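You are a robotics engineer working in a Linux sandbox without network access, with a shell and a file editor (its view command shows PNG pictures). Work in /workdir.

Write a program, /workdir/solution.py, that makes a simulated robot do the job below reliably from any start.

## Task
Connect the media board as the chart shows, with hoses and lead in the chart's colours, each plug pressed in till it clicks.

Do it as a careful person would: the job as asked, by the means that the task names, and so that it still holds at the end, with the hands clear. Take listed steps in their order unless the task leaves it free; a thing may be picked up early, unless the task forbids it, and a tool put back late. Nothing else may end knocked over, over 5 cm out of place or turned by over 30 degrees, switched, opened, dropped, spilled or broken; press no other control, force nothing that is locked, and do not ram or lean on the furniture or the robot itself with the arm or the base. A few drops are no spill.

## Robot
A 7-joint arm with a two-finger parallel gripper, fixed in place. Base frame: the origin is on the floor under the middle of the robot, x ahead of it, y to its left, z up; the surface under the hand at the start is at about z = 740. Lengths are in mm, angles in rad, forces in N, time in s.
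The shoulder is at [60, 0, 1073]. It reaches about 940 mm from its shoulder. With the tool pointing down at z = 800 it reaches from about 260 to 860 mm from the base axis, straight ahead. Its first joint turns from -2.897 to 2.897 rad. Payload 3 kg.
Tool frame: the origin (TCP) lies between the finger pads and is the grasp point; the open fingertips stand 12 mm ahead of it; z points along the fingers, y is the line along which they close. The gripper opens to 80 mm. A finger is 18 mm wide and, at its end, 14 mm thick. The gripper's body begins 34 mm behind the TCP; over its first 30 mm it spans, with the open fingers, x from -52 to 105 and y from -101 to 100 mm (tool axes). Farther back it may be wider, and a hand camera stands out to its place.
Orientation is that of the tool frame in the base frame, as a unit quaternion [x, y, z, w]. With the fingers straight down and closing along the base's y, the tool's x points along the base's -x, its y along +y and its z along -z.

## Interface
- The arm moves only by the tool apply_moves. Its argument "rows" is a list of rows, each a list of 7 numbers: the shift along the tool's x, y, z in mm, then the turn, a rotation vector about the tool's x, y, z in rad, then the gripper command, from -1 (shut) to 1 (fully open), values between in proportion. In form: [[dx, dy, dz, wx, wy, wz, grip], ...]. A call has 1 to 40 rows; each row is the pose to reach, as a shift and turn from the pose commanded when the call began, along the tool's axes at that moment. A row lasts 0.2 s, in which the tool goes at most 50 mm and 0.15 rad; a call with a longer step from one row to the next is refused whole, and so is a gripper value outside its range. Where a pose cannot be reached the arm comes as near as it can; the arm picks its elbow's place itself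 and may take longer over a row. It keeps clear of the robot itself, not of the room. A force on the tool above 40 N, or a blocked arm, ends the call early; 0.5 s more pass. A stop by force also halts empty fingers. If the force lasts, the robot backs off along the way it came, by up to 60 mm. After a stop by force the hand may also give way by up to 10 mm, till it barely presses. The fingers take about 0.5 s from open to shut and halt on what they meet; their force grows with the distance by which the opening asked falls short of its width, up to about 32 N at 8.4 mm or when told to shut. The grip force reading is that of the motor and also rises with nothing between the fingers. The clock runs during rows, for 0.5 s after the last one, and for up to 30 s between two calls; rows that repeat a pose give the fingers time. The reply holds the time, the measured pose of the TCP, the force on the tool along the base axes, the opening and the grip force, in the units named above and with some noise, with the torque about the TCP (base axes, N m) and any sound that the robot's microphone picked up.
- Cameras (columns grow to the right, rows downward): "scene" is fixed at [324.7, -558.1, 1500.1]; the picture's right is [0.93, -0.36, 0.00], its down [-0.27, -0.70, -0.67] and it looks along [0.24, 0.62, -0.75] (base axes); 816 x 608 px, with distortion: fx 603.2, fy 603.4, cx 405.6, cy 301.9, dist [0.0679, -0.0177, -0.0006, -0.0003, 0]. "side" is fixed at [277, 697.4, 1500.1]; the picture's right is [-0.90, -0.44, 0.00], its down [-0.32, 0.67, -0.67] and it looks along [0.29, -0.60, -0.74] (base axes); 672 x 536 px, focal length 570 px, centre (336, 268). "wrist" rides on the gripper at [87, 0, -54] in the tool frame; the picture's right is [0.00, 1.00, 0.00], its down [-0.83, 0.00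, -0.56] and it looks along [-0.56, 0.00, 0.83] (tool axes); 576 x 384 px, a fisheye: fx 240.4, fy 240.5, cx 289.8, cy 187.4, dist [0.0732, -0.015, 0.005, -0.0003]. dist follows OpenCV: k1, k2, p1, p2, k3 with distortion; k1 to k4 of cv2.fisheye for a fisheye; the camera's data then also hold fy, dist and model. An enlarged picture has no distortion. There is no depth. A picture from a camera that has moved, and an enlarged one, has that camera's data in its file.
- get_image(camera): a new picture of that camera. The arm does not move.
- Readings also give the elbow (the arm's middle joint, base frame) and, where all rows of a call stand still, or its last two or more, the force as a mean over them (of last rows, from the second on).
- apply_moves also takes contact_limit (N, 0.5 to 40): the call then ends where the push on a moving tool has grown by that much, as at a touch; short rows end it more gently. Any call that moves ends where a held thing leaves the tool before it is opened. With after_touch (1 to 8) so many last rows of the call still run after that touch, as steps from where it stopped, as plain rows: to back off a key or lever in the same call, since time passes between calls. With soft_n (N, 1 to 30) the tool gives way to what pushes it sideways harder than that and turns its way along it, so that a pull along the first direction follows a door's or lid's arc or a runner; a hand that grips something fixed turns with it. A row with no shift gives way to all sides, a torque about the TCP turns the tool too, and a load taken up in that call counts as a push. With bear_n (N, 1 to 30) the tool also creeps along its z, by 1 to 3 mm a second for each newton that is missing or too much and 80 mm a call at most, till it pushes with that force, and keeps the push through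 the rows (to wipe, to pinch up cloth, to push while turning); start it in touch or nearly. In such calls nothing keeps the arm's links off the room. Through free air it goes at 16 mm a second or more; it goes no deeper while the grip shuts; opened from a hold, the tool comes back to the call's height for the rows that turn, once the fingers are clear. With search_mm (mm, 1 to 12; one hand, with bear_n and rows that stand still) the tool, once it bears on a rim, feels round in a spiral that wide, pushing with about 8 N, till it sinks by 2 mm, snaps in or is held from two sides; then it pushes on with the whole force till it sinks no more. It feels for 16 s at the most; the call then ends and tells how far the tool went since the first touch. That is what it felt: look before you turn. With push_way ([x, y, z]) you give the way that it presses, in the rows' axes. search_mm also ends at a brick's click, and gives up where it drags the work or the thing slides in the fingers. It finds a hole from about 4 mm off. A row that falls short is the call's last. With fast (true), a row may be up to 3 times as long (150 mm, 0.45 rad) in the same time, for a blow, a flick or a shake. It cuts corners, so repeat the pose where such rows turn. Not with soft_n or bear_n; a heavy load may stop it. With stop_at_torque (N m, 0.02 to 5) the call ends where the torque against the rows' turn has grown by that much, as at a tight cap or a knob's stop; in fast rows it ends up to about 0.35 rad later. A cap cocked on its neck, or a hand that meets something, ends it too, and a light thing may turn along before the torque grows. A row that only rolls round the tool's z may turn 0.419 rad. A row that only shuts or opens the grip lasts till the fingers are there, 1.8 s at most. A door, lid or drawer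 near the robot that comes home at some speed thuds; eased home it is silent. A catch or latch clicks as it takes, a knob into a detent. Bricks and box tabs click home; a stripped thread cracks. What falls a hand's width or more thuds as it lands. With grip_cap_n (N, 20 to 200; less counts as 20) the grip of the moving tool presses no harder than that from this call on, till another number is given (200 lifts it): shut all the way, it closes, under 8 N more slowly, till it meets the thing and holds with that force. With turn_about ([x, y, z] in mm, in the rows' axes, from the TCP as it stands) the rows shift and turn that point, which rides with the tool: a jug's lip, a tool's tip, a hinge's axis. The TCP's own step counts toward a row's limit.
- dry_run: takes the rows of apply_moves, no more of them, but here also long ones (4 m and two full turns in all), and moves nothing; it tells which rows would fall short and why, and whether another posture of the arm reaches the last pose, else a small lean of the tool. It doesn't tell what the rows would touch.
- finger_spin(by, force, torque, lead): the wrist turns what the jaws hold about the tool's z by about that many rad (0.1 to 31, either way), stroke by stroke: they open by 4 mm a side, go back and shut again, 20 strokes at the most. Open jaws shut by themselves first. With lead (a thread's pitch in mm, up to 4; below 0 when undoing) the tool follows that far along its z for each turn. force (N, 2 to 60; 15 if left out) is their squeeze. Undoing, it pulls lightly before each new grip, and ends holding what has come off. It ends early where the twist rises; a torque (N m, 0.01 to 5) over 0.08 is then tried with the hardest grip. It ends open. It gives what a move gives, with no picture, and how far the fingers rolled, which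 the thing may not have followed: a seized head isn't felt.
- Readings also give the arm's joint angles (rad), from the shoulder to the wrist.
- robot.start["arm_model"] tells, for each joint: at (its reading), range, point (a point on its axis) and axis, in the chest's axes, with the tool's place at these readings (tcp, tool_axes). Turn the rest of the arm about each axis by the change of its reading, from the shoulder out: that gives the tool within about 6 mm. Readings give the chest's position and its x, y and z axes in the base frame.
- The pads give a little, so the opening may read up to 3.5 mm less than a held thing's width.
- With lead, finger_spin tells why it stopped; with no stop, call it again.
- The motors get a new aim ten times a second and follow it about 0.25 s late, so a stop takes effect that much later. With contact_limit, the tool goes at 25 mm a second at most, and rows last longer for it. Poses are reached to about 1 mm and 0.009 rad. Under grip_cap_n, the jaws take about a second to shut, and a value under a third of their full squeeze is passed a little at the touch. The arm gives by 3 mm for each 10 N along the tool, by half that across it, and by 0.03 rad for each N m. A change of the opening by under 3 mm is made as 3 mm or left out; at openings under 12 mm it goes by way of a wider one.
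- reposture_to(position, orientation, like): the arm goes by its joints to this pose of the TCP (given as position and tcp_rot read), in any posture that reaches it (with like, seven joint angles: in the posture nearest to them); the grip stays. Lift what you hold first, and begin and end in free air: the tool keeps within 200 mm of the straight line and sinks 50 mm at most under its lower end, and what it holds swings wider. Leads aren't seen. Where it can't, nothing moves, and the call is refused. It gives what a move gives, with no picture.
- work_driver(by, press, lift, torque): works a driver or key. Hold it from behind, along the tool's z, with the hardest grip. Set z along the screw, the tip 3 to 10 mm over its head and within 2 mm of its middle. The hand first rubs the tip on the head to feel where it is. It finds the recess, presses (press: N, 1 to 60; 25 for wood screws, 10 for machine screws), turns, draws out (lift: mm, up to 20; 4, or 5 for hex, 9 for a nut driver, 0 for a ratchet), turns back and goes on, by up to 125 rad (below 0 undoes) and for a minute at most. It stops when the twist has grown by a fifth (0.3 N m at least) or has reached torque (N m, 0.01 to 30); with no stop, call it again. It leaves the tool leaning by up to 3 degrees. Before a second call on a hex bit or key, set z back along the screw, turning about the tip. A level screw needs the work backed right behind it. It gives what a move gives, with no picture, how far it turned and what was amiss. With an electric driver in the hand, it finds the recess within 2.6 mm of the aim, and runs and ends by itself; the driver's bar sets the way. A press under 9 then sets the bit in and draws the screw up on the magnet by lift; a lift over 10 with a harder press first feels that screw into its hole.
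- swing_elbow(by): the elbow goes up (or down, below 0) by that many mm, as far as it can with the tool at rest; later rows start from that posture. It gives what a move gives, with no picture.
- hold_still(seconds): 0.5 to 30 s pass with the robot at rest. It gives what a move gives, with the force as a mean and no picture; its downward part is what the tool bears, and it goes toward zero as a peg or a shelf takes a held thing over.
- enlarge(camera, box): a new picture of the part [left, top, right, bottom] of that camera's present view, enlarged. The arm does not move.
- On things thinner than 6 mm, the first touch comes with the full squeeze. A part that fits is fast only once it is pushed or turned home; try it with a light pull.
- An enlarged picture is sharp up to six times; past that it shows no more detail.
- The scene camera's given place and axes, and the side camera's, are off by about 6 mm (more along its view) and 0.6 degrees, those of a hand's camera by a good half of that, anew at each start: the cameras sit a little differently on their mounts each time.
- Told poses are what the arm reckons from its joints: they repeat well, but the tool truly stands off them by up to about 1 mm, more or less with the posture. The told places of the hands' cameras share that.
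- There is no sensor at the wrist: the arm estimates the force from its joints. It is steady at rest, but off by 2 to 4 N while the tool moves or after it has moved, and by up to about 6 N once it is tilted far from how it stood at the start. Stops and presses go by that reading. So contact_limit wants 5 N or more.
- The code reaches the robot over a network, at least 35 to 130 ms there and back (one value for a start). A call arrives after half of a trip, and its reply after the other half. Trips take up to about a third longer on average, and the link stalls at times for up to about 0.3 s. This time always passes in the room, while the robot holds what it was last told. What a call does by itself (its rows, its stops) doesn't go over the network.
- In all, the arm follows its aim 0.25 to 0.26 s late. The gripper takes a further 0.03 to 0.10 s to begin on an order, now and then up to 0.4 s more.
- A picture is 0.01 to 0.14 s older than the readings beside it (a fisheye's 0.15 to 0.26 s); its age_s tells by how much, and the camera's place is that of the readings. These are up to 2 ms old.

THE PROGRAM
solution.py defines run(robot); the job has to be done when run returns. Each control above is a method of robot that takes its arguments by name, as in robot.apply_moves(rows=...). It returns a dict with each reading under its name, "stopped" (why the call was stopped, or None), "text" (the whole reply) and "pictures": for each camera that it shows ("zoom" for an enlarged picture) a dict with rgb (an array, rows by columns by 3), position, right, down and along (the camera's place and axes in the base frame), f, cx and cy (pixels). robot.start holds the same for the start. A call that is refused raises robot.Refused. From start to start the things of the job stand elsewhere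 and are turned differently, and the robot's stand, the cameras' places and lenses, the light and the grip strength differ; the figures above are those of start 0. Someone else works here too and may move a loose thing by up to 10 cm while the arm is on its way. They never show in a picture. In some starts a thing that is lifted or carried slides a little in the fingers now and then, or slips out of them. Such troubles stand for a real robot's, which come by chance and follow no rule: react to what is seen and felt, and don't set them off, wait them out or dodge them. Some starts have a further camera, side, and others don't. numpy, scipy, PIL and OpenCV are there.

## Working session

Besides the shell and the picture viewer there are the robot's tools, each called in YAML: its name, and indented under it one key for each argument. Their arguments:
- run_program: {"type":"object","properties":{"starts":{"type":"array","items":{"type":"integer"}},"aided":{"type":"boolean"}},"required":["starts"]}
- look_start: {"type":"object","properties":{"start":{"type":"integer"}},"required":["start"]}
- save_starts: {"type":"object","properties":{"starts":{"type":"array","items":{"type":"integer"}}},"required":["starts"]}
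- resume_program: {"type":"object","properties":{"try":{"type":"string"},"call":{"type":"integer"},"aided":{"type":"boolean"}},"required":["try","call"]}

Start 0 reads:
time: 0.0
position: [534.8, 32.7, 1096.3]
tcp_rot: [-0.001, 1.0, 0.0, 0.0]
contact_force: [0.0, 0.0, 0.0]
wrist_torque: [0.0, 0.0, 0.0]
finger_gap: 80.0
grip_force: 0.2
joint angles: [0.058, -0.234, 0.009, 2.264, 0.002, 1.112, 0.065]
elbow: [67.1, 0.9, 1400.0]
chest position: [0.1, -0.1, 1073.1]
chest axes: [[1.0, 0.0004, 0.0], [-0.0004, 1.0, 0.0], [0.0, 0.0, 1.0]]
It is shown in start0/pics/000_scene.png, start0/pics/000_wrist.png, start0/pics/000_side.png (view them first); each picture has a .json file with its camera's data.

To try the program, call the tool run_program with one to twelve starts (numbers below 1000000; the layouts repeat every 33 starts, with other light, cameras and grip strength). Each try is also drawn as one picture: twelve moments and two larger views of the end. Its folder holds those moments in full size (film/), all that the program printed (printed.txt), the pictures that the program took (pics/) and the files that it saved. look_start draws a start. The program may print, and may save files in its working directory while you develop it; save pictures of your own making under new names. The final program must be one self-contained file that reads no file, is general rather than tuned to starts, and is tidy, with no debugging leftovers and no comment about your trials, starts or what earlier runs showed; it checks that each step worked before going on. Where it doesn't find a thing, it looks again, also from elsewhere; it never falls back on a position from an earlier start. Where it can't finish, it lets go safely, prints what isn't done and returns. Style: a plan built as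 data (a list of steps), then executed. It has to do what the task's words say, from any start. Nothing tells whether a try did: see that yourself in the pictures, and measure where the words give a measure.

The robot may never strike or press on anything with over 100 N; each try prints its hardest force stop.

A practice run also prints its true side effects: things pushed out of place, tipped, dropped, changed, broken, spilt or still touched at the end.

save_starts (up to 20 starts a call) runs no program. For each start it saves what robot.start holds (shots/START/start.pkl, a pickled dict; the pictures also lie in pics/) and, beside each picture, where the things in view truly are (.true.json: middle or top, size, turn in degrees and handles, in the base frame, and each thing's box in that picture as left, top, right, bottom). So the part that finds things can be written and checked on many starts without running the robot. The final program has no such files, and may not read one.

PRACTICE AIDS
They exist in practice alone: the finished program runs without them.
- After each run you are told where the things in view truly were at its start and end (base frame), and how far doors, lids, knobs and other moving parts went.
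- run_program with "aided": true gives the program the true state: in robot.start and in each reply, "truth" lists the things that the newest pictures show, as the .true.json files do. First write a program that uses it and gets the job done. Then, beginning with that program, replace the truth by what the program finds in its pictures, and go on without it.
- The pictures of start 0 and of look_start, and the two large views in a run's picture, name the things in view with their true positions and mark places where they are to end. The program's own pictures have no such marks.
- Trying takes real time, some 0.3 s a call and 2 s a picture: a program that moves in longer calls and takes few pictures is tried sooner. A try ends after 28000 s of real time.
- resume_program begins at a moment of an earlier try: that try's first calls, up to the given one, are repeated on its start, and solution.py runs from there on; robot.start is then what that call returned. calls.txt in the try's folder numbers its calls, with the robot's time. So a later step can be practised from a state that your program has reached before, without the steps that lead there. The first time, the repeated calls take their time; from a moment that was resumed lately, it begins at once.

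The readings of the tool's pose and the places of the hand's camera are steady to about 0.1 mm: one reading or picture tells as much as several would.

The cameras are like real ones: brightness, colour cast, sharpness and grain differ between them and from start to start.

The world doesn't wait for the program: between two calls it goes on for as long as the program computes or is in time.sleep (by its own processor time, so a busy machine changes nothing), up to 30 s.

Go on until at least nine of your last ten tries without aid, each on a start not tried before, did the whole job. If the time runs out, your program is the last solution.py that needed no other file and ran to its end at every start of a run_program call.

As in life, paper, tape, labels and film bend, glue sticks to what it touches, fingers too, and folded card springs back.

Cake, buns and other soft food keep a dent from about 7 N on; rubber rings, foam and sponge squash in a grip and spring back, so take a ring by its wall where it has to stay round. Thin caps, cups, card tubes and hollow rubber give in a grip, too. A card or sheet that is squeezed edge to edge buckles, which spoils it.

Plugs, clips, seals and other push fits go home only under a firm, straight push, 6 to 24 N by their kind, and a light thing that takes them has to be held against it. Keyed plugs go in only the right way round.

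```bash
cd /workdir && ls -laR . | head -50 && cat start0/pics/*.json
```

```text
.:
total 16
drwxr-xr-x  4 agent agent 4096 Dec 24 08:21 .
drwxr-xr-x 22 root  root  4096 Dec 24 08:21 ..
drwxr-xr-x  2 agent agent 4096 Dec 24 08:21 pics
drwxr-xr-x  3 agent agent 4096 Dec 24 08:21 start0

./pics:
total 8
drwxr-xr-x 2 agent agent 4096 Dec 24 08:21 .
drwxr-xr-x 4 agent agent 4096 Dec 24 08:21 ..

./start0:
total 12
drwxr-xr-x 3 agent agent 4096 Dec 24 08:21 .
drwxr-xr-x 4 agent agent 4096 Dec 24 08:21 ..
drwxr-xr-x 2 agent agent 4096 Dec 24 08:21 pics

./start0/pics:
total 1544
drwxr-xr-x 2 agent agent   4096 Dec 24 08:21 .
drwxr-xr-x 3 agent agent   4096 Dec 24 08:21 ..
-rw-r--r-- 1 agent agent    277 Jan  1  1970 000_scene.json
-rw-r--r-- 1 agent agent 702378 Jan  1  1970 000_scene.png
-rw-r--r-- 1 agent agent    197 Jan  1  1970 000_side.json
-rw-r--r-- 1 agent agent 523038 Jan  1  1970 000_side.png
-rw-r--r-- 1 agent agent    268 Jan  1  1970 000_wrist.json
-rw-r--r-- 1 agent agent 330029 Jan  1  1970 000_wrist.png
{"position": [324.7, -558.1, 1500.1], "right": [0.9344, -0.3564, 0.0], "down": [-0.2658, -0.6969, -0.6661], "along": [0.2374, 0.6224, -0.7459], "f": 603.2, "cx": 405.6, "cy": 301.9, "fy": 603.4, "dist": [0.0679, -0.0177, -0.0006, -0.0003, 0], "model": "radial", "age_s": 0.135}{"position": [277.0, 697.4, 1500.1], "right": [-0.8998, -0.4363, 0.0], "down": [-0.3236, 0.6674, -0.6707], "along": [0.2926, -0.6035, -0.7417], "f": 569.5, "cx": 336.0, "cy": 268.0, "age_s": 0.109}{"position": [448.6, 33.0, 1150.7], "right": [-0.0021, 1.0, -0.0011], "down": [0.8277, 0.0023, 0.5612], "along": [0.5612, 0.0002, -0.8277], "f": 240.4, "cx": 289.8, "cy": 187.4, "fy": 240.5, "dist": [0.0732, -0.015, 0.005, -0.0003], "model": "fisheye", "age_s": 0.193}
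```

View /workdir/start0/pics/000_scene.png

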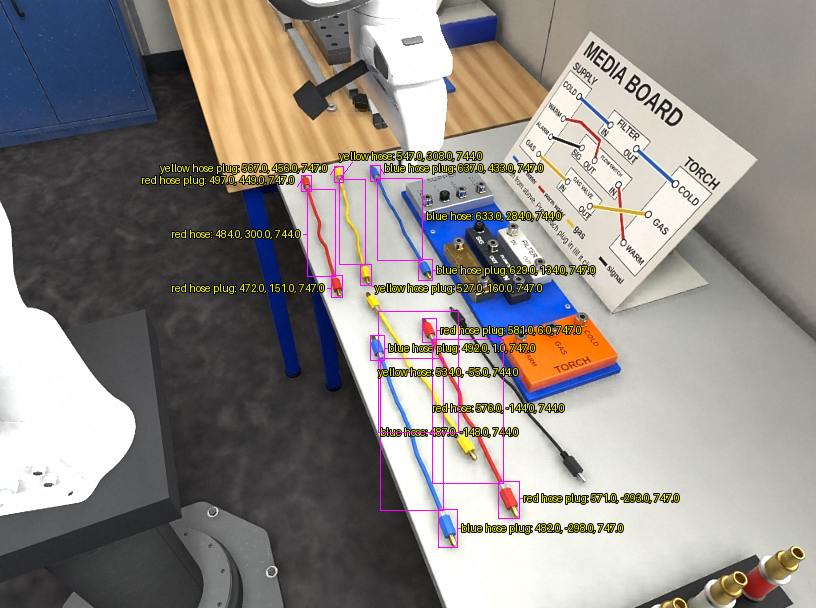

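View /workdir/start0/pics/000_wrist.png

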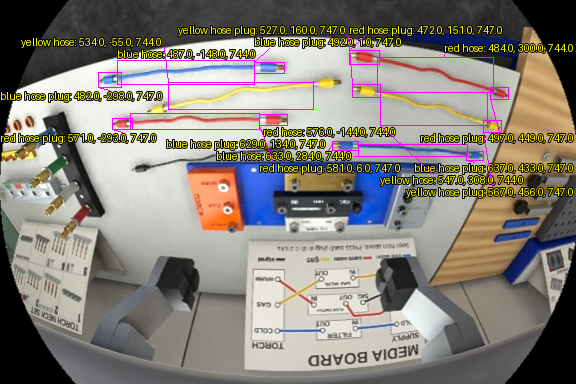

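View /workdir/start0/pics/000_side.png

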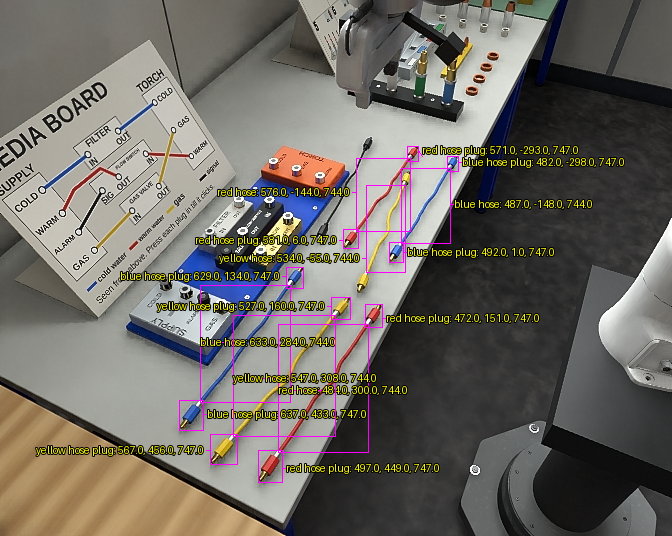

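save_starts:
  starts: [0,1,2,3,4,5,6,7,8,9,10,11,12,13,14,15,16,17,18,19]

```text
shots/0: start.pkl, pics/000_scene.true.json, pics/000_wrist.true.json, pics/000_side.true.json
shots/1: start.pkl, pics/000_scene.true.json, pics/000_wrist.true.json, pics/000_side.true.json
shots/2: start.pkl, pics/000_scene.true.json, pics/000_wrist.true.json, pics/000_side.true.json
shots/3: start.pkl, pics/000_scene.true.json, pics/000_wrist.true.json, pics/000_side.true.json
shots/4: start.pkl, pics/000_scene.true.json, pics/000_wrist.true.json, pics/000_side.true.json
shots/5: start.pkl, pics/000_scene.true.json, pics/000_wrist.true.json, pics/000_side.true.json
shots/6: start.pkl, pics/000_scene.true.json, pics/000_wrist.true.json, pics/000_side.true.json
shots/7: start.pkl, pics/000_scene.true.json, pics/000_wrist.true.json, pics/000_side.true.json
shots/8: start.pkl, pics/000_scene.true.json, pics/000_wrist.true.json, pics/000_side.true.json
shots/9: start.pkl, pics/000_scene.true.json, pics/000_wrist.true.json, pics/000_side.true.json
shots/10: start.pkl, pics/000_scene.true.json, pics/000_wrist.true.json, pics/000_side.true.json
shots/11: start.pkl, pics/000_scene.true.json, pics/000_wrist.true.json, pics/000_side.true.json
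shots/12: start.pkl, pics/000_scene.true.json, pics/000_wrist.true.json, pics/000_side.true.json
shots/13: start.pkl, pics/000_scene.true.json, pics/000_wrist.true.json, pics/000_side.true.json
shots/14: start.pkl, pics/000_scene.true.json, pics/000_wrist.true.json, pics/000_side.true.json
shots/15: start.pkl, pics/000_scene.true.json, pics/000_wrist.true.json, pics/000_side.true.json
shots/16: start.pkl, pics/000_scene.true.json, pics/000_wrist.true.json, pics/000_side.true.json
shots/17: start.pkl, pics/000_scene.true.json, pics/000_wrist.true.json, pics/000_side.true.json
shots/18: start.pkl, pics/000_scene.true.json, pics/000_wrist.true.json, pics/000_side.true.json
shots/19: start.pkl, pics/000_scene.true.json, pics/000_wrist.true.json, pics/000_side.true.json
```

```bash
cd /workdir && nproc && free -g && python3 -c "import cv2, numpy, scipy, PIL, sys; print(cv2.__version__, numpy.__version__, scipy.__version__, PIL.__version__, sys.version)"; pip list 2>/dev/null; ls -R shots | head -40; fc-list | head
```

```text
2
               total        used        free      shared  buff/cache   available
Mem:               3           0           3           0           0           3
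Swap:              0           0           0
4.12.0 2.3.5 1.16.1 12.3.0 3.13.15 (main, Aug  5 2026, 12:25:43) [GCC 15.3.0]
shots:
0
1
10
11
12
13
14
15
16
17
18
19
2
3
4
5
6
7
8
9

shots/0:
pics
start.pkl

shots/0/pics:
000_scene.json
000_scene.png
000_scene.true.json
000_side.json
000_side.png
000_side.true.json
000_wrist.json
000_wrist.png
000_wrist.true.json

shots/1:
pics
start.pklbash: fc-list: command not found
```

save_starts:
  starts: [20,21,22,23,24,25,26,27,28,29,30,31,32,33,34,35,36,37,38,39]

```text
shots/20: start.pkl, pics/000_scene.true.json, pics/000_wrist.true.json, pics/000_side.true.json
shots/21: start.pkl, pics/000_scene.true.json, pics/000_wrist.true.json, pics/000_side.true.json
shots/22: start.pkl, pics/000_scene.true.json, pics/000_wrist.true.json, pics/000_side.true.json
shots/23: start.pkl, pics/000_scene.true.json, pics/000_wrist.true.json, pics/000_side.true.json
shots/24: start.pkl, pics/000_scene.true.json, pics/000_wrist.true.json, pics/000_side.true.json
shots/25: start.pkl, pics/000_scene.true.json, pics/000_wrist.true.json, pics/000_side.true.json
shots/26: start.pkl, pics/000_scene.true.json, pics/000_wrist.true.json, pics/000_side.true.json
shots/27: start.pkl, pics/000_scene.true.json, pics/000_wrist.true.json, pics/000_side.true.json
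shots/28: start.pkl, pics/000_scene.true.json, pics/000_wrist.true.json, pics/000_side.true.json
shots/29: start.pkl, pics/000_scene.true.json, pics/000_wrist.true.json, pics/000_side.true.json
shots/30: start.pkl, pics/000_scene.true.json, pics/000_wrist.true.json, pics/000_side.true.json
shots/31: start.pkl, pics/000_scene.true.json, pics/000_wrist.true.json, pics/000_side.true.json
shots/32: start.pkl, pics/000_scene.true.json, pics/000_wrist.true.json, pics/000_side.true.json
shots/33: start.pkl, pics/000_scene.true.json, pics/000_wrist.true.json, pics/000_side.true.json
shots/34: start.pkl, pics/000_scene.true.json, pics/000_wrist.true.json, pics/000_side.true.json
shots/35: start.pkl, pics/000_scene.true.json, pics/000_wrist.true.json, pics/000_side.true.json
shots/36: start.pkl, pics/000_scene.true.json, pics/000_wrist.true.json, pics/000_side.true.json
shots/37: start.pkl, pics/000_scene.true.json, pics/000_wrist.true.json, pics/000_side.true.json
shots/38: start.pkl, pics/000_scene.true.json, pics/000_wrist.true.json, pics/000_side.true.json
shots/39: start.pkl, pics/000_scene.true.json, pics/000_wrist.true.json, pics/000_side.true.json
```

```bash
cd /workdir && python3 -c "
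import pickle, json
s=pickle.load(open('shots/0/start.pkl','rb'))
for k,v in s.items():
    if k!='pictures': print(k, v)
for c,p in s['pictures'].items():
    print(c,{k:(v if k!='rgb' else v.shape) for k,v in p.items()})
for c in ['scene','wrist','side']:
    t=json.load(open('shots/0/pics/000_%s.true.json'%c))
    print(c, type(t))
    for x in (t if isinstance(t,list) else t.items()): print(x)
"
```

```text
stopped None
text time: 0.0
position: [534.8, 32.7, 1096.3]
tcp_rot: [-0.001, 1.0, 0.0, 0.0]
contact_force: [0.0, 0.0, 0.0]
wrist_torque: [0.0, 0.0, 0.0]
finger_gap: 80.0
grip_force: 0.2
joint angles: [0.058, -0.234, 0.009, 2.264, 0.002, 1.112, 0.065]
elbow: [67.1, 0.9, 1400.0]
chest position: [0.1, -0.1, 1073.1]
chest axes: [[1.0, 0.0004, 0.0], [-0.0004, 1.0, 0.0], [0.0, 0.0, 1.0]]
time 0.0
position [534.8, 32.7, 1096.3]
tcp_rot [-0.001, 1.0, 0.0, 0.0]
contact_force [0.0, 0.0, 0.0]
wrist_torque [0.0, 0.0, 0.0]
finger_gap 80.0
grip_force 0.2
joint angles [0.058, -0.234, 0.009, 2.264, 0.002, 1.112, 0.065]
elbow [67.1, 0.9, 1400.0]
chest position [0.1, -0.1, 1073.1]
chest axes [[1.0, 0.0004, 0.0], [-0.0004, 1.0, 0.0], [0.0, 0.0, 1.0]]
arm_model {'at': [0.05847, -0.2337, 0.00908, 2.26369, 0.00244, 1.11143, 0.06475], 'range': [[-2.86234, 2.86234], [-1.72788, 1.72788], [-2.86234, 2.86234], [0.10472, 3.03687], [-2.86234, 2.86234], [-0.57596, 3.12414], [-3.64774, 2.07694]], 'point': [[60.0, 0.0, 0.0], [60.0, 0.0, 0.0], [-13.0, -4.3, 307.4], [67.0, 1.2, 326.5], [447.0, 26.6, 230.3], [447.0, 26.6, 230.3], [534.8, 32.4, 123.3]], 'axis': [[0.0, 0.0, 1.0], [-0.0584, 0.9983, 0.0], [-0.2312, -0.0135, 0.9728], [-0.0673, 0.9977, -0.0021], [0.8944, 0.0594, -0.4433], [-0.0662, 0.9978, 0.0001], [0.0001, 0.0001, -1.0]], 'slides': [False, False, False, False, False, False, False], 'tcp':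 [534.8, 32.4, 23.3], 'tool_axes': [[-1.0, -0.0015, -0.0001], [-0.0015, 1.0, 0.0001], [0.0001, 0.0001, -1.0]]}
scene {'position': array([ 324.7, -558.1, 1500.1]), 'right': array([ 0.9344, -0.3564,  0.    ]), 'down': array([-0.2658, -0.6969, -0.6661]), 'along': array([ 0.2374,  0.6224, -0.7459]), 'f': 603.2, 'cx': 405.6, 'cy': 301.9, 'fy': 603.4, 'dist': array([ 0.0679, -0.0177, -0.0006, -0.0003,  0.    ]), 'model': 'radial', 'age_s': 0.135, 'rgb': (608, 816, 3)}
wrist {'position': array([ 448.6,   33. , 1150.7]), 'right': array([-0.0021,  1.    , -0.0011]), 'down': array([0.8277, 0.0023, 0.5612]), 'along': array([ 5.612e-01,  2.000e-04, -8.277e-01]), 'f': 240.4, 'cx': 289.8, 'cy': 187.4, 'fy': 240.5, 'dist': array([ 0.0732, -0.015 ,  0.005 , -0.0003]), 'model': 'fisheye', 'age_s': 0.193, 'rgb': (384, 576, 3)}
side {'position': array([ 277. ,  697.4, 1500.1]), 'right': array([-0.8998, -0.4363,  0.    ]), 'down': array([-0.3236,  0.6674, -0.6707]), 'along': array([ 0.2926, -0.6035, -0.7417]), 'f': 569.5, 'cx': 336.0, 'cy': 268.0, 'age_s': 0.109, 'rgb': (536, 672, 3)}
scene <class 'dict'>
('time_s', 0.0)
('things', [{'name': 'blue hose', 'centre': [487.0, -148.0, 744.0], 'corners': [[483.0, -276.0, 747.0], [483.0, -276.0, 747.0], [492.0, -20.0, 747.0], [492.0, -20.0, 747.0]], 'top_z': 747.0, 'box': [380, 358, 443, 510]}, {'name': 'blue hose plug', 'centre': [492.0, 1.0, 747.0], 'size': [15.0, 15.0, 47.0], 'yaw': 177.0, 'tilt': 90, 'foot_top_z': [740.0, 755.0], 'box': [370, 335, 384, 360]}, {'name': 'blue hose plug', 'centre': [482.0, -298.0, 747.0], 'size': [15.0, 15.0, 47.0], 'yaw': 176.0, 'tilt': 90, 'foot_top_z': [740.0, 755.0], 'box': [438, 509, 457, 547]}, {'name': 'blue hose', 'centre': [633.0, 284.0, 744.0], 'corners': [[630.0, 156.0, 747.0], [630.0, 156.0, 747.0], [637.0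, 412.0, 747.0], [637.0, 412.0, 747.0]], 'top_z': 747.0, 'box': [377, 178, 422, 260]}, {'name': 'blue hose plug', 'centre': [637.0, 433.0, 747.0], 'size': [15.0, 15.0, 47.0], 'yaw': 177.0, 'tilt': 90, 'foot_top_z': [740.0, 755.0], 'box': [370, 165, 380, 181]}, {'name': 'blue hose plug', 'centre': [629.0, 134.0, 747.0], 'size': [15.0, 15.0, 47.0], 'yaw': 177.0, 'tilt': 90, 'foot_top_z': [740.0, 755.0], 'box': [418, 259, 432, 280]}, {'name': 'red hose', 'centre': [484.0, 300.0, 744.0], 'corners': [[473.0, 172.0, 747.0], [473.0, 172.0, 747.0], [495.0, 428.0, 747.0], [495.0, 428.0, 747.0]], 'top_z': 747.0, 'box': [307, 189, 335, 276]}, {'name': 'red hose plug', 'centre': [497.0, 449.0, 747.0], 'size': [15.0, 15.0, 47.0], 'yaw': 177.0, 'tilt': 90, 'foot_top_z': [740.0, 755.0], 'box': [301, 175, 311, 191]}, {'name': 'red hose plug', 'centre': [472.0, 151.0, 747.0], 'size': [15.0, 15.0, 47.0], 'yaw': 176.0, 'tilt': 90, 'foot_top_z': [740.0, 755.0], 'box': [331, 275, 342, 297]}, {'name': 'red hose', 'centre': [576.0, -144.0, 744.0], 'corners': [[572.0, -272.0, 747.0], [572.0, -272.0, 747.0], [581.0, -16.0, 747.0], [581.0, -16.0, 747.0]], 'top_z': 747.0, 'box': [432, 339, 503, 483]}, {'name': 'red hose plug', 'centre': [581.0, 6.0, 747.0], 'size': [15.0, 15.0, 47.0], 'yaw': -180.0, 'tilt': 90, 'foot_top_z': [740.0, 755.0], 'box': [422, 318, 436, 342]}, {'name': 'red hose plug', 'centre': [571.0, -293.0, 747.0], 'size': [15.0, 15.0, 47.0], 'yaw': 179.0, 'tilt': 90, 'foot_top_z': [740.0, 755.0], 'box': [498, 481, 519, 518]}, {'name': 'yellow hose', 'centre': [547.0, 308.0, 744.0], 'corners': [[530.0, 181.0, 747.0], [530.0, 181.0, 747.0], [564.0, 435.0, 747.0], [564.0, 435.0, 747.0]], 'top_z': 747.0, 'box': [339, 179, 365, 264]}, {'name': 'yellow hose plug', 'centre': [567.0, 456.0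, 747.0], 'size': [15.0, 15.0, 47.0], 'yaw': 173.0, 'tilt': 90, 'foot_top_z': [740.0, 755.0], 'box': [334, 166, 343, 182]}, {'name': 'yellow hose plug', 'centre': [527.0, 160.0, 747.0], 'size': [15.0, 15.0, 47.0], 'yaw': 172.0, 'tilt': 90, 'foot_top_z': [740.0, 755.0], 'box': [360, 264, 371, 285]}, {'name': 'yellow hose', 'centre': [534.0, -55.0, 744.0], 'corners': [[520.0, 72.0, 747.0], [549.0, -182.0, 747.0], [549.0, -182.0, 747.0], [520.0, 72.0, 747.0]], 'top_z': 747.0, 'box': [378, 311, 458, 432]}])
wrist <class 'dict'>
('time_s', 0.0)
('things', [{'name': 'blue hose', 'centre': [487.0, -148.0, 744.0], 'corners': [[483.0, -276.0, 747.0], [483.0, -276.0, 747.0], [492.0, -20.0, 747.0], [492.0, -20.0, 747.0]], 'top_z': 747.0, 'box': [117, 60, 254, 84]}, {'name': 'blue hose plug', 'centre': [492.0, 1.0, 747.0], 'size': [15.0, 15.0, 47.0], 'yaw': 177.0, 'tilt': 90, 'foot_top_z': [740.0, 755.0], 'box': [254, 62, 284, 73]}, {'name': 'blue hose plug', 'centre': [482.0, -298.0, 747.0], 'size': [15.0, 15.0, 47.0], 'yaw': 176.0, 'tilt': 90, 'foot_top_z': [740.0, 755.0], 'box': [98, 72, 121, 87]}, {'name': 'blue hose', 'centre': [633.0, 284.0, 744.0], 'corners': [[630.0, 156.0, 747.0], [630.0, 156.0, 747.0], [637.0, 412.0, 747.0], [637.0, 412.0, 747.0]], 'top_z': 747.0, 'box': [358, 144, 467, 156]}, {'name': 'blue hose plug', 'centre': [637.0, 433.0, 747.0], 'size': [15.0, 15.0, 47.0], 'yaw': 177.0, 'tilt': 90, 'foot_top_z': [740.0, 755.0], 'box': [466, 151, 483, 160]}, {'name': 'blue hose plug', 'centre': [629.0, 134.0, 747.0], 'size': [15.0, 15.0, 47.0], 'yaw': 177.0, 'tilt': 90, 'foot_top_z': [740.0, 755.0], 'box': [332, 141, 358, 150]}, {'name': 'red hose', 'centre': [484.0, 300.0, 744.0], 'corners': [[473.0, 172.0, 747.0], [473.0, 172.0, 747.0], [495.0, 428.0, 747.0], [495.0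, 428.0, 747.0]], 'top_z': 747.0, 'box': [377, 57, 493, 92]}, {'name': 'red hose plug', 'centre': [497.0, 449.0, 747.0], 'size': [15.0, 15.0, 47.0], 'yaw': 177.0, 'tilt': 90, 'foot_top_z': [740.0, 755.0], 'box': [490, 87, 508, 99]}, {'name': 'red hose plug', 'centre': [472.0, 151.0, 747.0], 'size': [15.0, 15.0, 47.0], 'yaw': 176.0, 'tilt': 90, 'foot_top_z': [740.0, 755.0], 'box': [349, 50, 379, 64]}, {'name': 'red hose', 'centre': [576.0, -144.0, 744.0], 'corners': [[572.0, -272.0, 747.0], [572.0, -272.0, 747.0], [581.0, -16.0, 747.0], [581.0, -16.0, 747.0]], 'top_z': 747.0, 'box': [130, 113, 259, 129]}, {'name': 'red hose plug', 'centre': [581.0, 6.0, 747.0], 'size': [15.0, 15.0, 47.0], 'yaw': -180.0, 'tilt': 90, 'foot_top_z': [740.0, 755.0], 'box': [259, 114, 287, 125]}, {'name': 'red hose plug', 'centre': [571.0, -293.0, 747.0], 'size': [15.0, 15.0, 47.0], 'yaw': 179.0, 'tilt': 90, 'foot_top_z': [740.0, 755.0], 'box': [112, 118, 132, 129]}, {'name': 'yellow hose', 'centre': [547.0, 308.0, 744.0], 'corners': [[530.0, 181.0, 747.0], [530.0, 181.0, 747.0], [564.0, 435.0, 747.0], [564.0, 435.0, 747.0]], 'top_z': 747.0, 'box': [380, 92, 487, 125]}, {'name': 'yellow hose plug', 'centre': [567.0, 456.0, 747.0], 'size': [15.0, 15.0, 47.0], 'yaw': 173.0, 'tilt': 90, 'foot_top_z': [740.0, 755.0], 'box': [483, 120, 501, 132]}, {'name': 'yellow hose plug', 'centre': [527.0, 160.0, 747.0], 'size': [15.0, 15.0, 47.0], 'yaw': 172.0, 'tilt': 90, 'foot_top_z': [740.0, 755.0], 'box': [352, 84, 380, 97]}, {'name': 'yellow hose', 'centre': [534.0, -55.0, 744.0], 'corners': [[520.0, 72.0, 747.0], [549.0, -182.0, 747.0], [549.0, -182.0, 747.0], [520.0, 72.0, 747.0]], 'top_z': 747.0, 'box': [168, 82, 313, 109]}])
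side <class 'dict'>
('time_s', 0.0)
('things', [{'name': 'blue hose', 'centre': [487.0, -148.0, 744.0], 'corners': [[483.0, -276.0, 747.0], [483.0, -276.0, 747.0], [492.0, -20.0, 747.0], [492.0, -20.0, 747.0]], 'top_z': 747.0, 'box': [401, 168, 450, 243]}, {'name': 'blue hose plug', 'centre': [492.0, 1.0, 747.0], 'size': [15.0, 15.0, 47.0], 'yaw': 177.0, 'tilt': 90, 'foot_top_z': [740.0, 755.0], 'box': [389, 242, 403, 262]}, {'name': 'blue hose plug', 'centre': [482.0, -298.0, 747.0], 'size': [15.0, 15.0, 47.0], 'yaw': 176.0, 'tilt': 90, 'foot_top_z': [740.0, 755.0], 'box': [447, 156, 458, 171]}, {'name': 'blue hose', 'centre': [633.0, 284.0, 744.0], 'corners': [[630.0, 156.0, 747.0], [630.0, 156.0, 747.0], [637.0, 412.0, 747.0], [637.0, 412.0, 747.0]], 'top_z': 747.0, 'box': [200, 285, 290, 402]}, {'name': 'blue hose plug', 'centre': [637.0, 433.0, 747.0], 'size': [15.0, 15.0, 47.0], 'yaw': 177.0, 'tilt': 90, 'foot_top_z': [740.0, 755.0], 'box': [179, 400, 203, 430]}, {'name': 'blue hose plug', 'centre': [629.0, 134.0, 747.0], 'size': [15.0, 15.0, 47.0], 'yaw': 177.0, 'tilt': 90, 'foot_top_z': [740.0, 755.0], 'box': [286, 267, 303, 288]}, {'name': 'red hose', 'centre': [484.0, 300.0, 744.0], 'corners': [[473.0, 172.0, 747.0], [473.0, 172.0, 747.0], [495.0, 428.0, 747.0], [495.0, 428.0, 747.0]], 'top_z': 747.0, 'box': [278, 324, 368, 452]}, {'name': 'red hose plug', 'centre': [497.0, 449.0, 747.0], 'size': [15.0, 15.0, 47.0], 'yaw': 177.0, 'tilt': 90, 'foot_top_z': [740.0, 755.0], 'box': [258, 450, 282, 482]}, {'name': 'red hose plug', 'centre': [472.0, 151.0, 747.0], 'size': [15.0, 15.0, 47.0], 'yaw': 176.0, 'tilt': 90, 'foot_top_z': [740.0, 755.0], 'box': [365, 304, 382, 327]}, {'name': 'red hose', 'centre': [576.0, -144.0, 744.0], 'corners': [[572.0, -272.0, 747.0], [572.0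, -272.0, 747.0], [581.0, -16.0, 747.0], [581.0, -16.0, 747.0]], 'top_z': 747.0, 'box': [356, 158, 410, 231]}, {'name': 'red hose plug', 'centre': [581.0, 6.0, 747.0], 'size': [15.0, 15.0, 47.0], 'yaw': -180.0, 'tilt': 90, 'foot_top_z': [740.0, 755.0], 'box': [343, 229, 358, 248]}, {'name': 'red hose plug', 'centre': [571.0, -293.0, 747.0], 'size': [15.0, 15.0, 47.0], 'yaw': 179.0, 'tilt': 90, 'foot_top_z': [740.0, 755.0], 'box': [407, 146, 418, 161]}, {'name': 'yellow hose', 'centre': [547.0, 308.0, 744.0], 'corners': [[530.0, 181.0, 747.0], [530.0, 181.0, 747.0], [564.0, 435.0, 747.0], [564.0, 435.0, 747.0]], 'top_z': 747.0, 'box': [233, 315, 335, 436]}, {'name': 'yellow hose plug', 'centre': [567.0, 456.0, 747.0], 'size': [15.0, 15.0, 47.0], 'yaw': 173.0, 'tilt': 90, 'foot_top_z': [740.0, 755.0], 'box': [210, 434, 237, 464]}, {'name': 'yellow hose plug', 'centre': [527.0, 160.0, 747.0], 'size': [15.0, 15.0, 47.0], 'yaw': 172.0, 'tilt': 90, 'foot_top_z': [740.0, 755.0], 'box': [331, 297, 350, 319]}, {'name': 'yellow hose', 'centre': [534.0, -55.0, 744.0], 'corners': [[520.0, 72.0, 747.0], [549.0, -182.0, 747.0], [549.0, -182.0, 747.0], [520.0, 72.0, 747.0]], 'top_z': 747.0, 'box': [366, 185, 405, 272]}])
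```

```bash
cd /workdir && mkdir -p tmp && cat > mont.py <<'E'
import pickle, cv2, numpy as np, sys
def load(i): return pickle.load(open(f'shots/{i}/start.pkl','rb'))
def mont(ims, cols, out):
    h=max(i.shape[0] for i in ims); w=max(i.shape[1] for i in ims)
    rows=(len(ims)+cols-1)//cols
    M=np.zeros((rows*h,cols*w,3),np.uint8)
    for k,i in enumerate(ims):
        if i.ndim==2: i=np.dstack([i]*3)
        M[k//cols*h:k//cols*h+i.shape[0],k%cols*w:k%cols*w+i.shape[1]]=i
    cv2.imwrite(out,M[...,::-1])
if __name__=='__main__':
    for b in range(0,36,6):
        ims=[]
        for i in range(b,b+6):
            s=load(i); im=s['pictures']['scene']['rgb'].copy()
            cv2.putText(im,str(i),(10,40),0,1.2,(255,255,0),2); ims.append(im)
            print(i,s['position'],s['tcp_rot'],s['chest position'],{c:(p['rgb'].shape,p['f'],p.get('model')) for c,p in s['pictures'].items()}, s['pictures']['scene']['position'])
        mont(ims,3,f'tmp/scene{b}.png')
E
python3 mont.py
```

```text
0 [534.8, 32.7, 1096.3] [-0.001, 1.0, 0.0, 0.0] [0.1, -0.1, 1073.1] {'scene': ((608, 816, 3), 603.2, 'radial'), 'wrist': ((384, 576, 3), 240.4, 'fisheye'), 'side': ((536, 672, 3), 569.5, None)} [ 324.7 -558.1 1500.1]
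1 [408.5, 357.4, 1060.5] [0.0, 1.0, 0.0, -0.001] [-0.1, -0.1, 1073.2] {'scene': ((608, 816, 3), 579.4, 'radial'), 'wrist': ((384, 576, 3), 240.4, 'fisheye'), 'side': ((536, 672, 3), 736.3, None)} [ 552.5 -673.6 1374. ]
2 [369.7, 143.3, 1048.0] [-0.001, 1.0, -0.001, -0.001] [-0.0, -0.0, 1073.1] {'scene': ((608, 816, 3), 620.3, 'radial'), 'wrist': ((384, 576, 3), 240.4, 'fisheye'), 'side': ((536, 672, 3), 647.4, None)} [ 552.9  702.6 1595. ]
3 [491.8, -170.1, 1010.7] [0.0, 1.0, 0.0, 0.0] [0.0, -0.0, 1073.0] {'scene': ((608, 816, 3), 656.2, 'radial'), 'wrist': ((384, 576, 3), 240.4, 'fisheye'), 'side': ((536, 672, 3), 736.3, None)} [ 101.5  696.3 1567.3]
4 [420.6, 303.2, 1031.1] [0.0, 1.0, 0.0, 0.0] [-0.1, 0.0, 1073.0] {'scene': ((608, 816, 3), 517.4, 'radial'), 'wrist': ((384, 576, 3), 240.4, 'fisheye'), 'side': ((536, 672, 3), 736.3, None)} [ 566.5 -462.4 1627.4]
5 [393.5, -154.4, 1063.0] [-0.001, 1.0, 0.0, 0.0] [0.1, 0.1, 1073.1] {'scene': ((608, 816, 3), 631.7, 'radial'), 'wrist': ((384, 576, 3), 240.4, 'fisheye'), 'side': ((536, 672, 3), 736.3, None)} [ 285.   626.1 1536.1]
6 [214.3, 359.9, 1042.3] [0.001, 1.0, 0.0, -0.002] [0.1, 0.0, 1072.7] {'scene': ((608, 816, 3), 638.6, 'radial'), 'wrist': ((384, 576, 3), 240.4, 'fisheye'), 'side': ((536, 672, 3), 736.3, None)} [ 179.   542.7 1629.3]
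7 [370.9, 419.2, 1023.0] [0.0, 1.0, 0.0, 0.0] [0.1, 0.1, 1073.0] {'scene': ((608, 816, 3), 669.9, 'radial'), 'wrist': ((384, 576, 3), 240.4, 'fisheye'), 'side': ((536, 672, 3), 547.1, None)} [ 523.6  988.1 1148.8]
8 [225.6, 341.3, 1047.5] [0.0, 1.0, -0.001, -0.001] [0.0, 0.0, 1072.9] {'scene': ((608, 816, 3), 621.2, 'radial'), 'wrist': ((384, 576, 3), 240.4, 'fisheye'), 'side': ((536, 672, 3), 574.4, None)} [ 512.9  805.4 1569.1]
9 [374.1, 416.4, 1043.5] [0.0, 1.0, 0.0, 0.0] [0.1, 0.1, 1073.1] {'scene': ((608, 816, 3), 565.4, 'radial'), 'wrist': ((384, 576, 3), 240.4, 'fisheye'), 'side': ((536, 672, 3), 578.5, None)} [ 429.4 -373.9 1637.8]
10 [415.6, 250.8, 1058.2] [0.0, 1.0, 0.0, 0.0] [-0.2, 0.0, 1073.0] {'scene': ((608, 816, 3), 556.3, 'radial'), 'wrist': ((384, 576, 3), 240.4, 'fisheye'), 'side': ((536, 672, 3), 736.3, None)} [ 258.3 -371.5 1617.7]
11 [365.3, -192.7, 1092.6] [-0.001, 1.0, -0.001, -0.002] [0.1, -0.2, 1073.0] {'scene': ((608, 816, 3), 687.6, 'radial'), 'wrist': ((384, 576, 3), 240.4, 'fisheye'), 'side': ((536, 672, 3), 736.3, None)} [ 160.5  808.7 1365. ]
12 [368.2, 315.0, 1005.9] [0.004, 1.0, 0.0, -0.002] [-0.1, -0.0, 1073.1] {'scene': ((608, 816, 3), 577.6, 'radial'), 'wrist': ((384, 576, 3), 240.4, 'fisheye'), 'side': ((536, 672, 3), 736.3, None)} [ 247.1 -458.2 1462.1]
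13 [347.1, 338.9, 1053.9] [0.0, 1.0, 0.0, 0.0] [-0.0, 0.2, 1072.7] {'scene': ((608, 816, 3), 547.3, 'radial'), 'wrist': ((384, 576, 3), 240.4, 'fisheye'), 'side': ((536, 672, 3), 567.9, None)} [ 520.3 -544.2 1564.9]
14 [268.1, 475.1, 1040.6] [0.0, 1.0, 0.0, 0.0] [0.0, -0.0, 1073.0] {'scene': ((608, 816, 3), 644.5, 'radial'), 'wrist': ((384, 576, 3), 240.4, 'fisheye'), 'side': ((536, 672, 3), 579.0, None)} [ 419.3  669.4 1641.7]
15 [405.3, 56.2, 1045.4] [-0.001, 1.0, 0.0, 0.001] [-0.1, 0.0, 1073.1] {'scene': ((608, 816, 3), 809.2, 'radial'), 'wrist': ((384, 576, 3), 240.4, 'fisheye'), 'side': ((536, 672, 3), 613.9, None)} [ 429.6 -923.1 1619.2]
16 [436.2, -131.3, 1070.0] [0.0, 1.0, 0.0, 0.0] [0.0, 0.1, 1073.1] {'scene': ((608, 816, 3), 614.5, 'radial'), 'wrist': ((384, 576, 3), 240.4, 'fisheye'), 'side': ((536, 672, 3), 736.3, None)} [ 203.1  779.1 1376.2]
17 [377.6, 304.4, 1009.8] [0.0, 1.0, 0.0, 0.0] [-0.2, -0.0, 1073.0] {'scene': ((608, 816, 3), 809.2, 'radial'), 'wrist': ((384, 576, 3), 240.4, 'fisheye'), 'side': ((536, 672, 3), 587.2, None)} [ 243.2 -592.5 1788. ]
18 [290.3, -268.1, 1101.9] [0.0, 1.0, 0.0, 0.0] [0.1, -0.0, 1073.2] {'scene': ((608, 816, 3), 630.7, 'radial'), 'wrist': ((384, 576, 3), 240.4, 'fisheye'), 'side': ((536, 672, 3), 587.3, None)} [ 318.7 -650.4 1473.7]
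19 [429.3, -14.5, 1100.7] [-0.001, 1.0, 0.0, 0.001] [0.0, 0.0, 1073.0] {'scene': ((608, 816, 3), 613.7, 'radial'), 'wrist': ((384, 576, 3), 240.4, 'fisheye'), 'side': ((536, 672, 3), 736.3, None)} [ 459.3  656.4 1647.1]
20 [321.2, 408.7, 1084.9] [0.001, 1.0, 0.0, -0.001] [0.1, 0.0, 1073.0] {'scene': ((608, 816, 3), 613.8, 'radial'), 'wrist': ((384, 576, 3), 240.4, 'fisheye'), 'side': ((536, 672, 3), 736.3, None)} [ 437.1  884.9 1376.5]
21 [483.6, 38.1, 1041.1] [-0.001, 1.0, 0.0, 0.0] [0.1, 0.1, 1073.0] {'scene': ((608, 816, 3), 685.9, 'radial'), 'wrist': ((384, 576, 3), 240.4, 'fisheye'), 'side': ((536, 672, 3), 736.3, None)} [ 433.3  971.9 1090.6]
22 [524.9, 168.9, 1028.9] [0.001, 1.0, 0.001, 0.001] [0.0, 0.1, 1072.8] {'scene': ((608, 816, 3), 809.2, 'radial'), 'wrist': ((384, 576, 3), 240.4, 'fisheye'), 'side': ((536, 672, 3), 736.3, None)} [ 144.7 -888.3 1623.5]
23 [470.3, 102.5, 1006.1] [-0.001, 1.0, 0.0, -0.001] [-0.2, 0.0, 1072.9] {'scene': ((608, 816, 3), 724.6, 'radial'), 'wrist': ((384, 576, 3), 240.4, 'fisheye'), 'side': ((536, 672, 3), 508.1, None)} [ 223.6  968.4 1062.3]
24 [511.3, 49.9, 1064.8] [-0.001, 1.0, 0.001, 0.002] [0.1, 0.0, 1073.1] {'scene': ((608, 816, 3), 639.0, 'radial'), 'wrist': ((384, 576, 3), 240.4, 'fisheye'), 'side': ((536, 672, 3), 736.3, None)} [ 417.9  691.2 1603.6]
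25 [507.2, -177.7, 1006.5] [-0.001, 1.0, 0.0, 0.0] [0.1, -0.2, 1073.2] {'scene': ((608, 816, 3), 809.2, 'radial'), 'wrist': ((384, 576, 3), 240.4, 'fisheye'), 'side': ((536, 672, 3), 581.1, None)} [  22.1  842.9 1794.2]
26 [381.6, -203.2, 1036.2] [0.0, 1.0, 0.0, 0.0] [-0.1, 0.0, 1072.9] {'scene': ((608, 816, 3), 679.6, 'radial'), 'wrist': ((384, 576, 3), 240.4, 'fisheye'), 'side': ((536, 672, 3), 736.3, None)} [ 484.3  945.7 1131.4]
27 [315.0, 462.7, 1096.7] [-0.001, 1.0, 0.0, 0.0] [0.1, -0.2, 1073.1] {'scene': ((608, 816, 3), 809.2, 'radial'), 'wrist': ((384, 576, 3), 240.4, 'fisheye'), 'side': ((536, 672, 3), 547.1, None)} [ 249.8 -951.  1994.2]
28 [369.9, -180.2, 1074.5] [-0.001, 1.0, 0.0, 0.0] [0.0, -0.0, 1073.1] {'scene': ((608, 816, 3), 593.2, 'radial'), 'wrist': ((384, 576, 3), 240.4, 'fisheye'), 'side': ((536, 672, 3), 563.6, None)} [ 335.4 -619.9 1453.6]
29 [423.0, 115.2, 1080.5] [0.0, 1.0, 0.0, 0.0] [-0.1, 0.1, 1072.9] {'scene': ((608, 816, 3), 684.4, 'radial'), 'wrist': ((384, 576, 3), 240.4, 'fisheye'), 'side': ((536, 672, 3), 569.3, None)} [ 100.3 -400.3 1474.5]
30 [357.1, 431.0, 1031.9] [0.0, 1.0, 0.0, 0.0] [-0.0, -0.1, 1072.9] {'scene': ((608, 816, 3), 544.1, 'radial'), 'wrist': ((384, 576, 3), 240.4, 'fisheye'), 'side': ((536, 672, 3), 551.2, None)} [ 522.4 -434.9 1613.8]
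31 [388.6, 290.5, 1023.2] [0.0, 1.0, 0.0, 0.0] [0.2, 0.1, 1072.9] {'scene': ((608, 816, 3), 665.9, 'radial'), 'wrist': ((384, 576, 3), 240.4, 'fisheye'), 'side': ((536, 672, 3), 736.3, None)} [  15.9 -410.3 1451.9]
32 [217.3, 380.4, 996.4] [0.0, 1.0, 0.0, 0.0] [-0.2, 0.1, 1073.0] {'scene': ((608, 816, 3), 809.2, 'radial'), 'wrist': ((384, 576, 3), 240.4, 'fisheye'), 'side': ((536, 672, 3), 571.6, None)} [ 217.2 -876.2 1640.8]
33 [336.1, 162.8, 1091.6] [-0.001, 1.0, -0.001, 0.001] [-0.0, 0.0, 1073.0] {'scene': ((608, 816, 3), 552.1, 'radial'), 'wrist': ((384, 576, 3), 240.4, 'fisheye'), 'side': ((536, 672, 3), 570.8, None)} [ 299.5 -527.2 1522.5]
34 [478.9, 29.5, 1033.8] [0.0, 1.0, 0.0, 0.0] [-0.0, -0.1, 1073.0] {'scene': ((608, 816, 3), 622.4, 'radial'), 'wrist': ((384, 576, 3), 240.4, 'fisheye'), 'side': ((536, 672, 3), 736.3, None)} [ 316.6 -652.5 1357.4]
35 [311.9, 371.4, 1094.9] [0.0, 1.0, 0.0, 0.0] [-0.2, -0.1, 1072.9] {'scene': ((608, 816, 3), 695.9, 'radial'), 'wrist': ((384, 576, 3), 240.4, 'fisheye'), 'side': ((536, 672, 3), 573.2, None)} [ 157.4 -538.3 1361.6]
```

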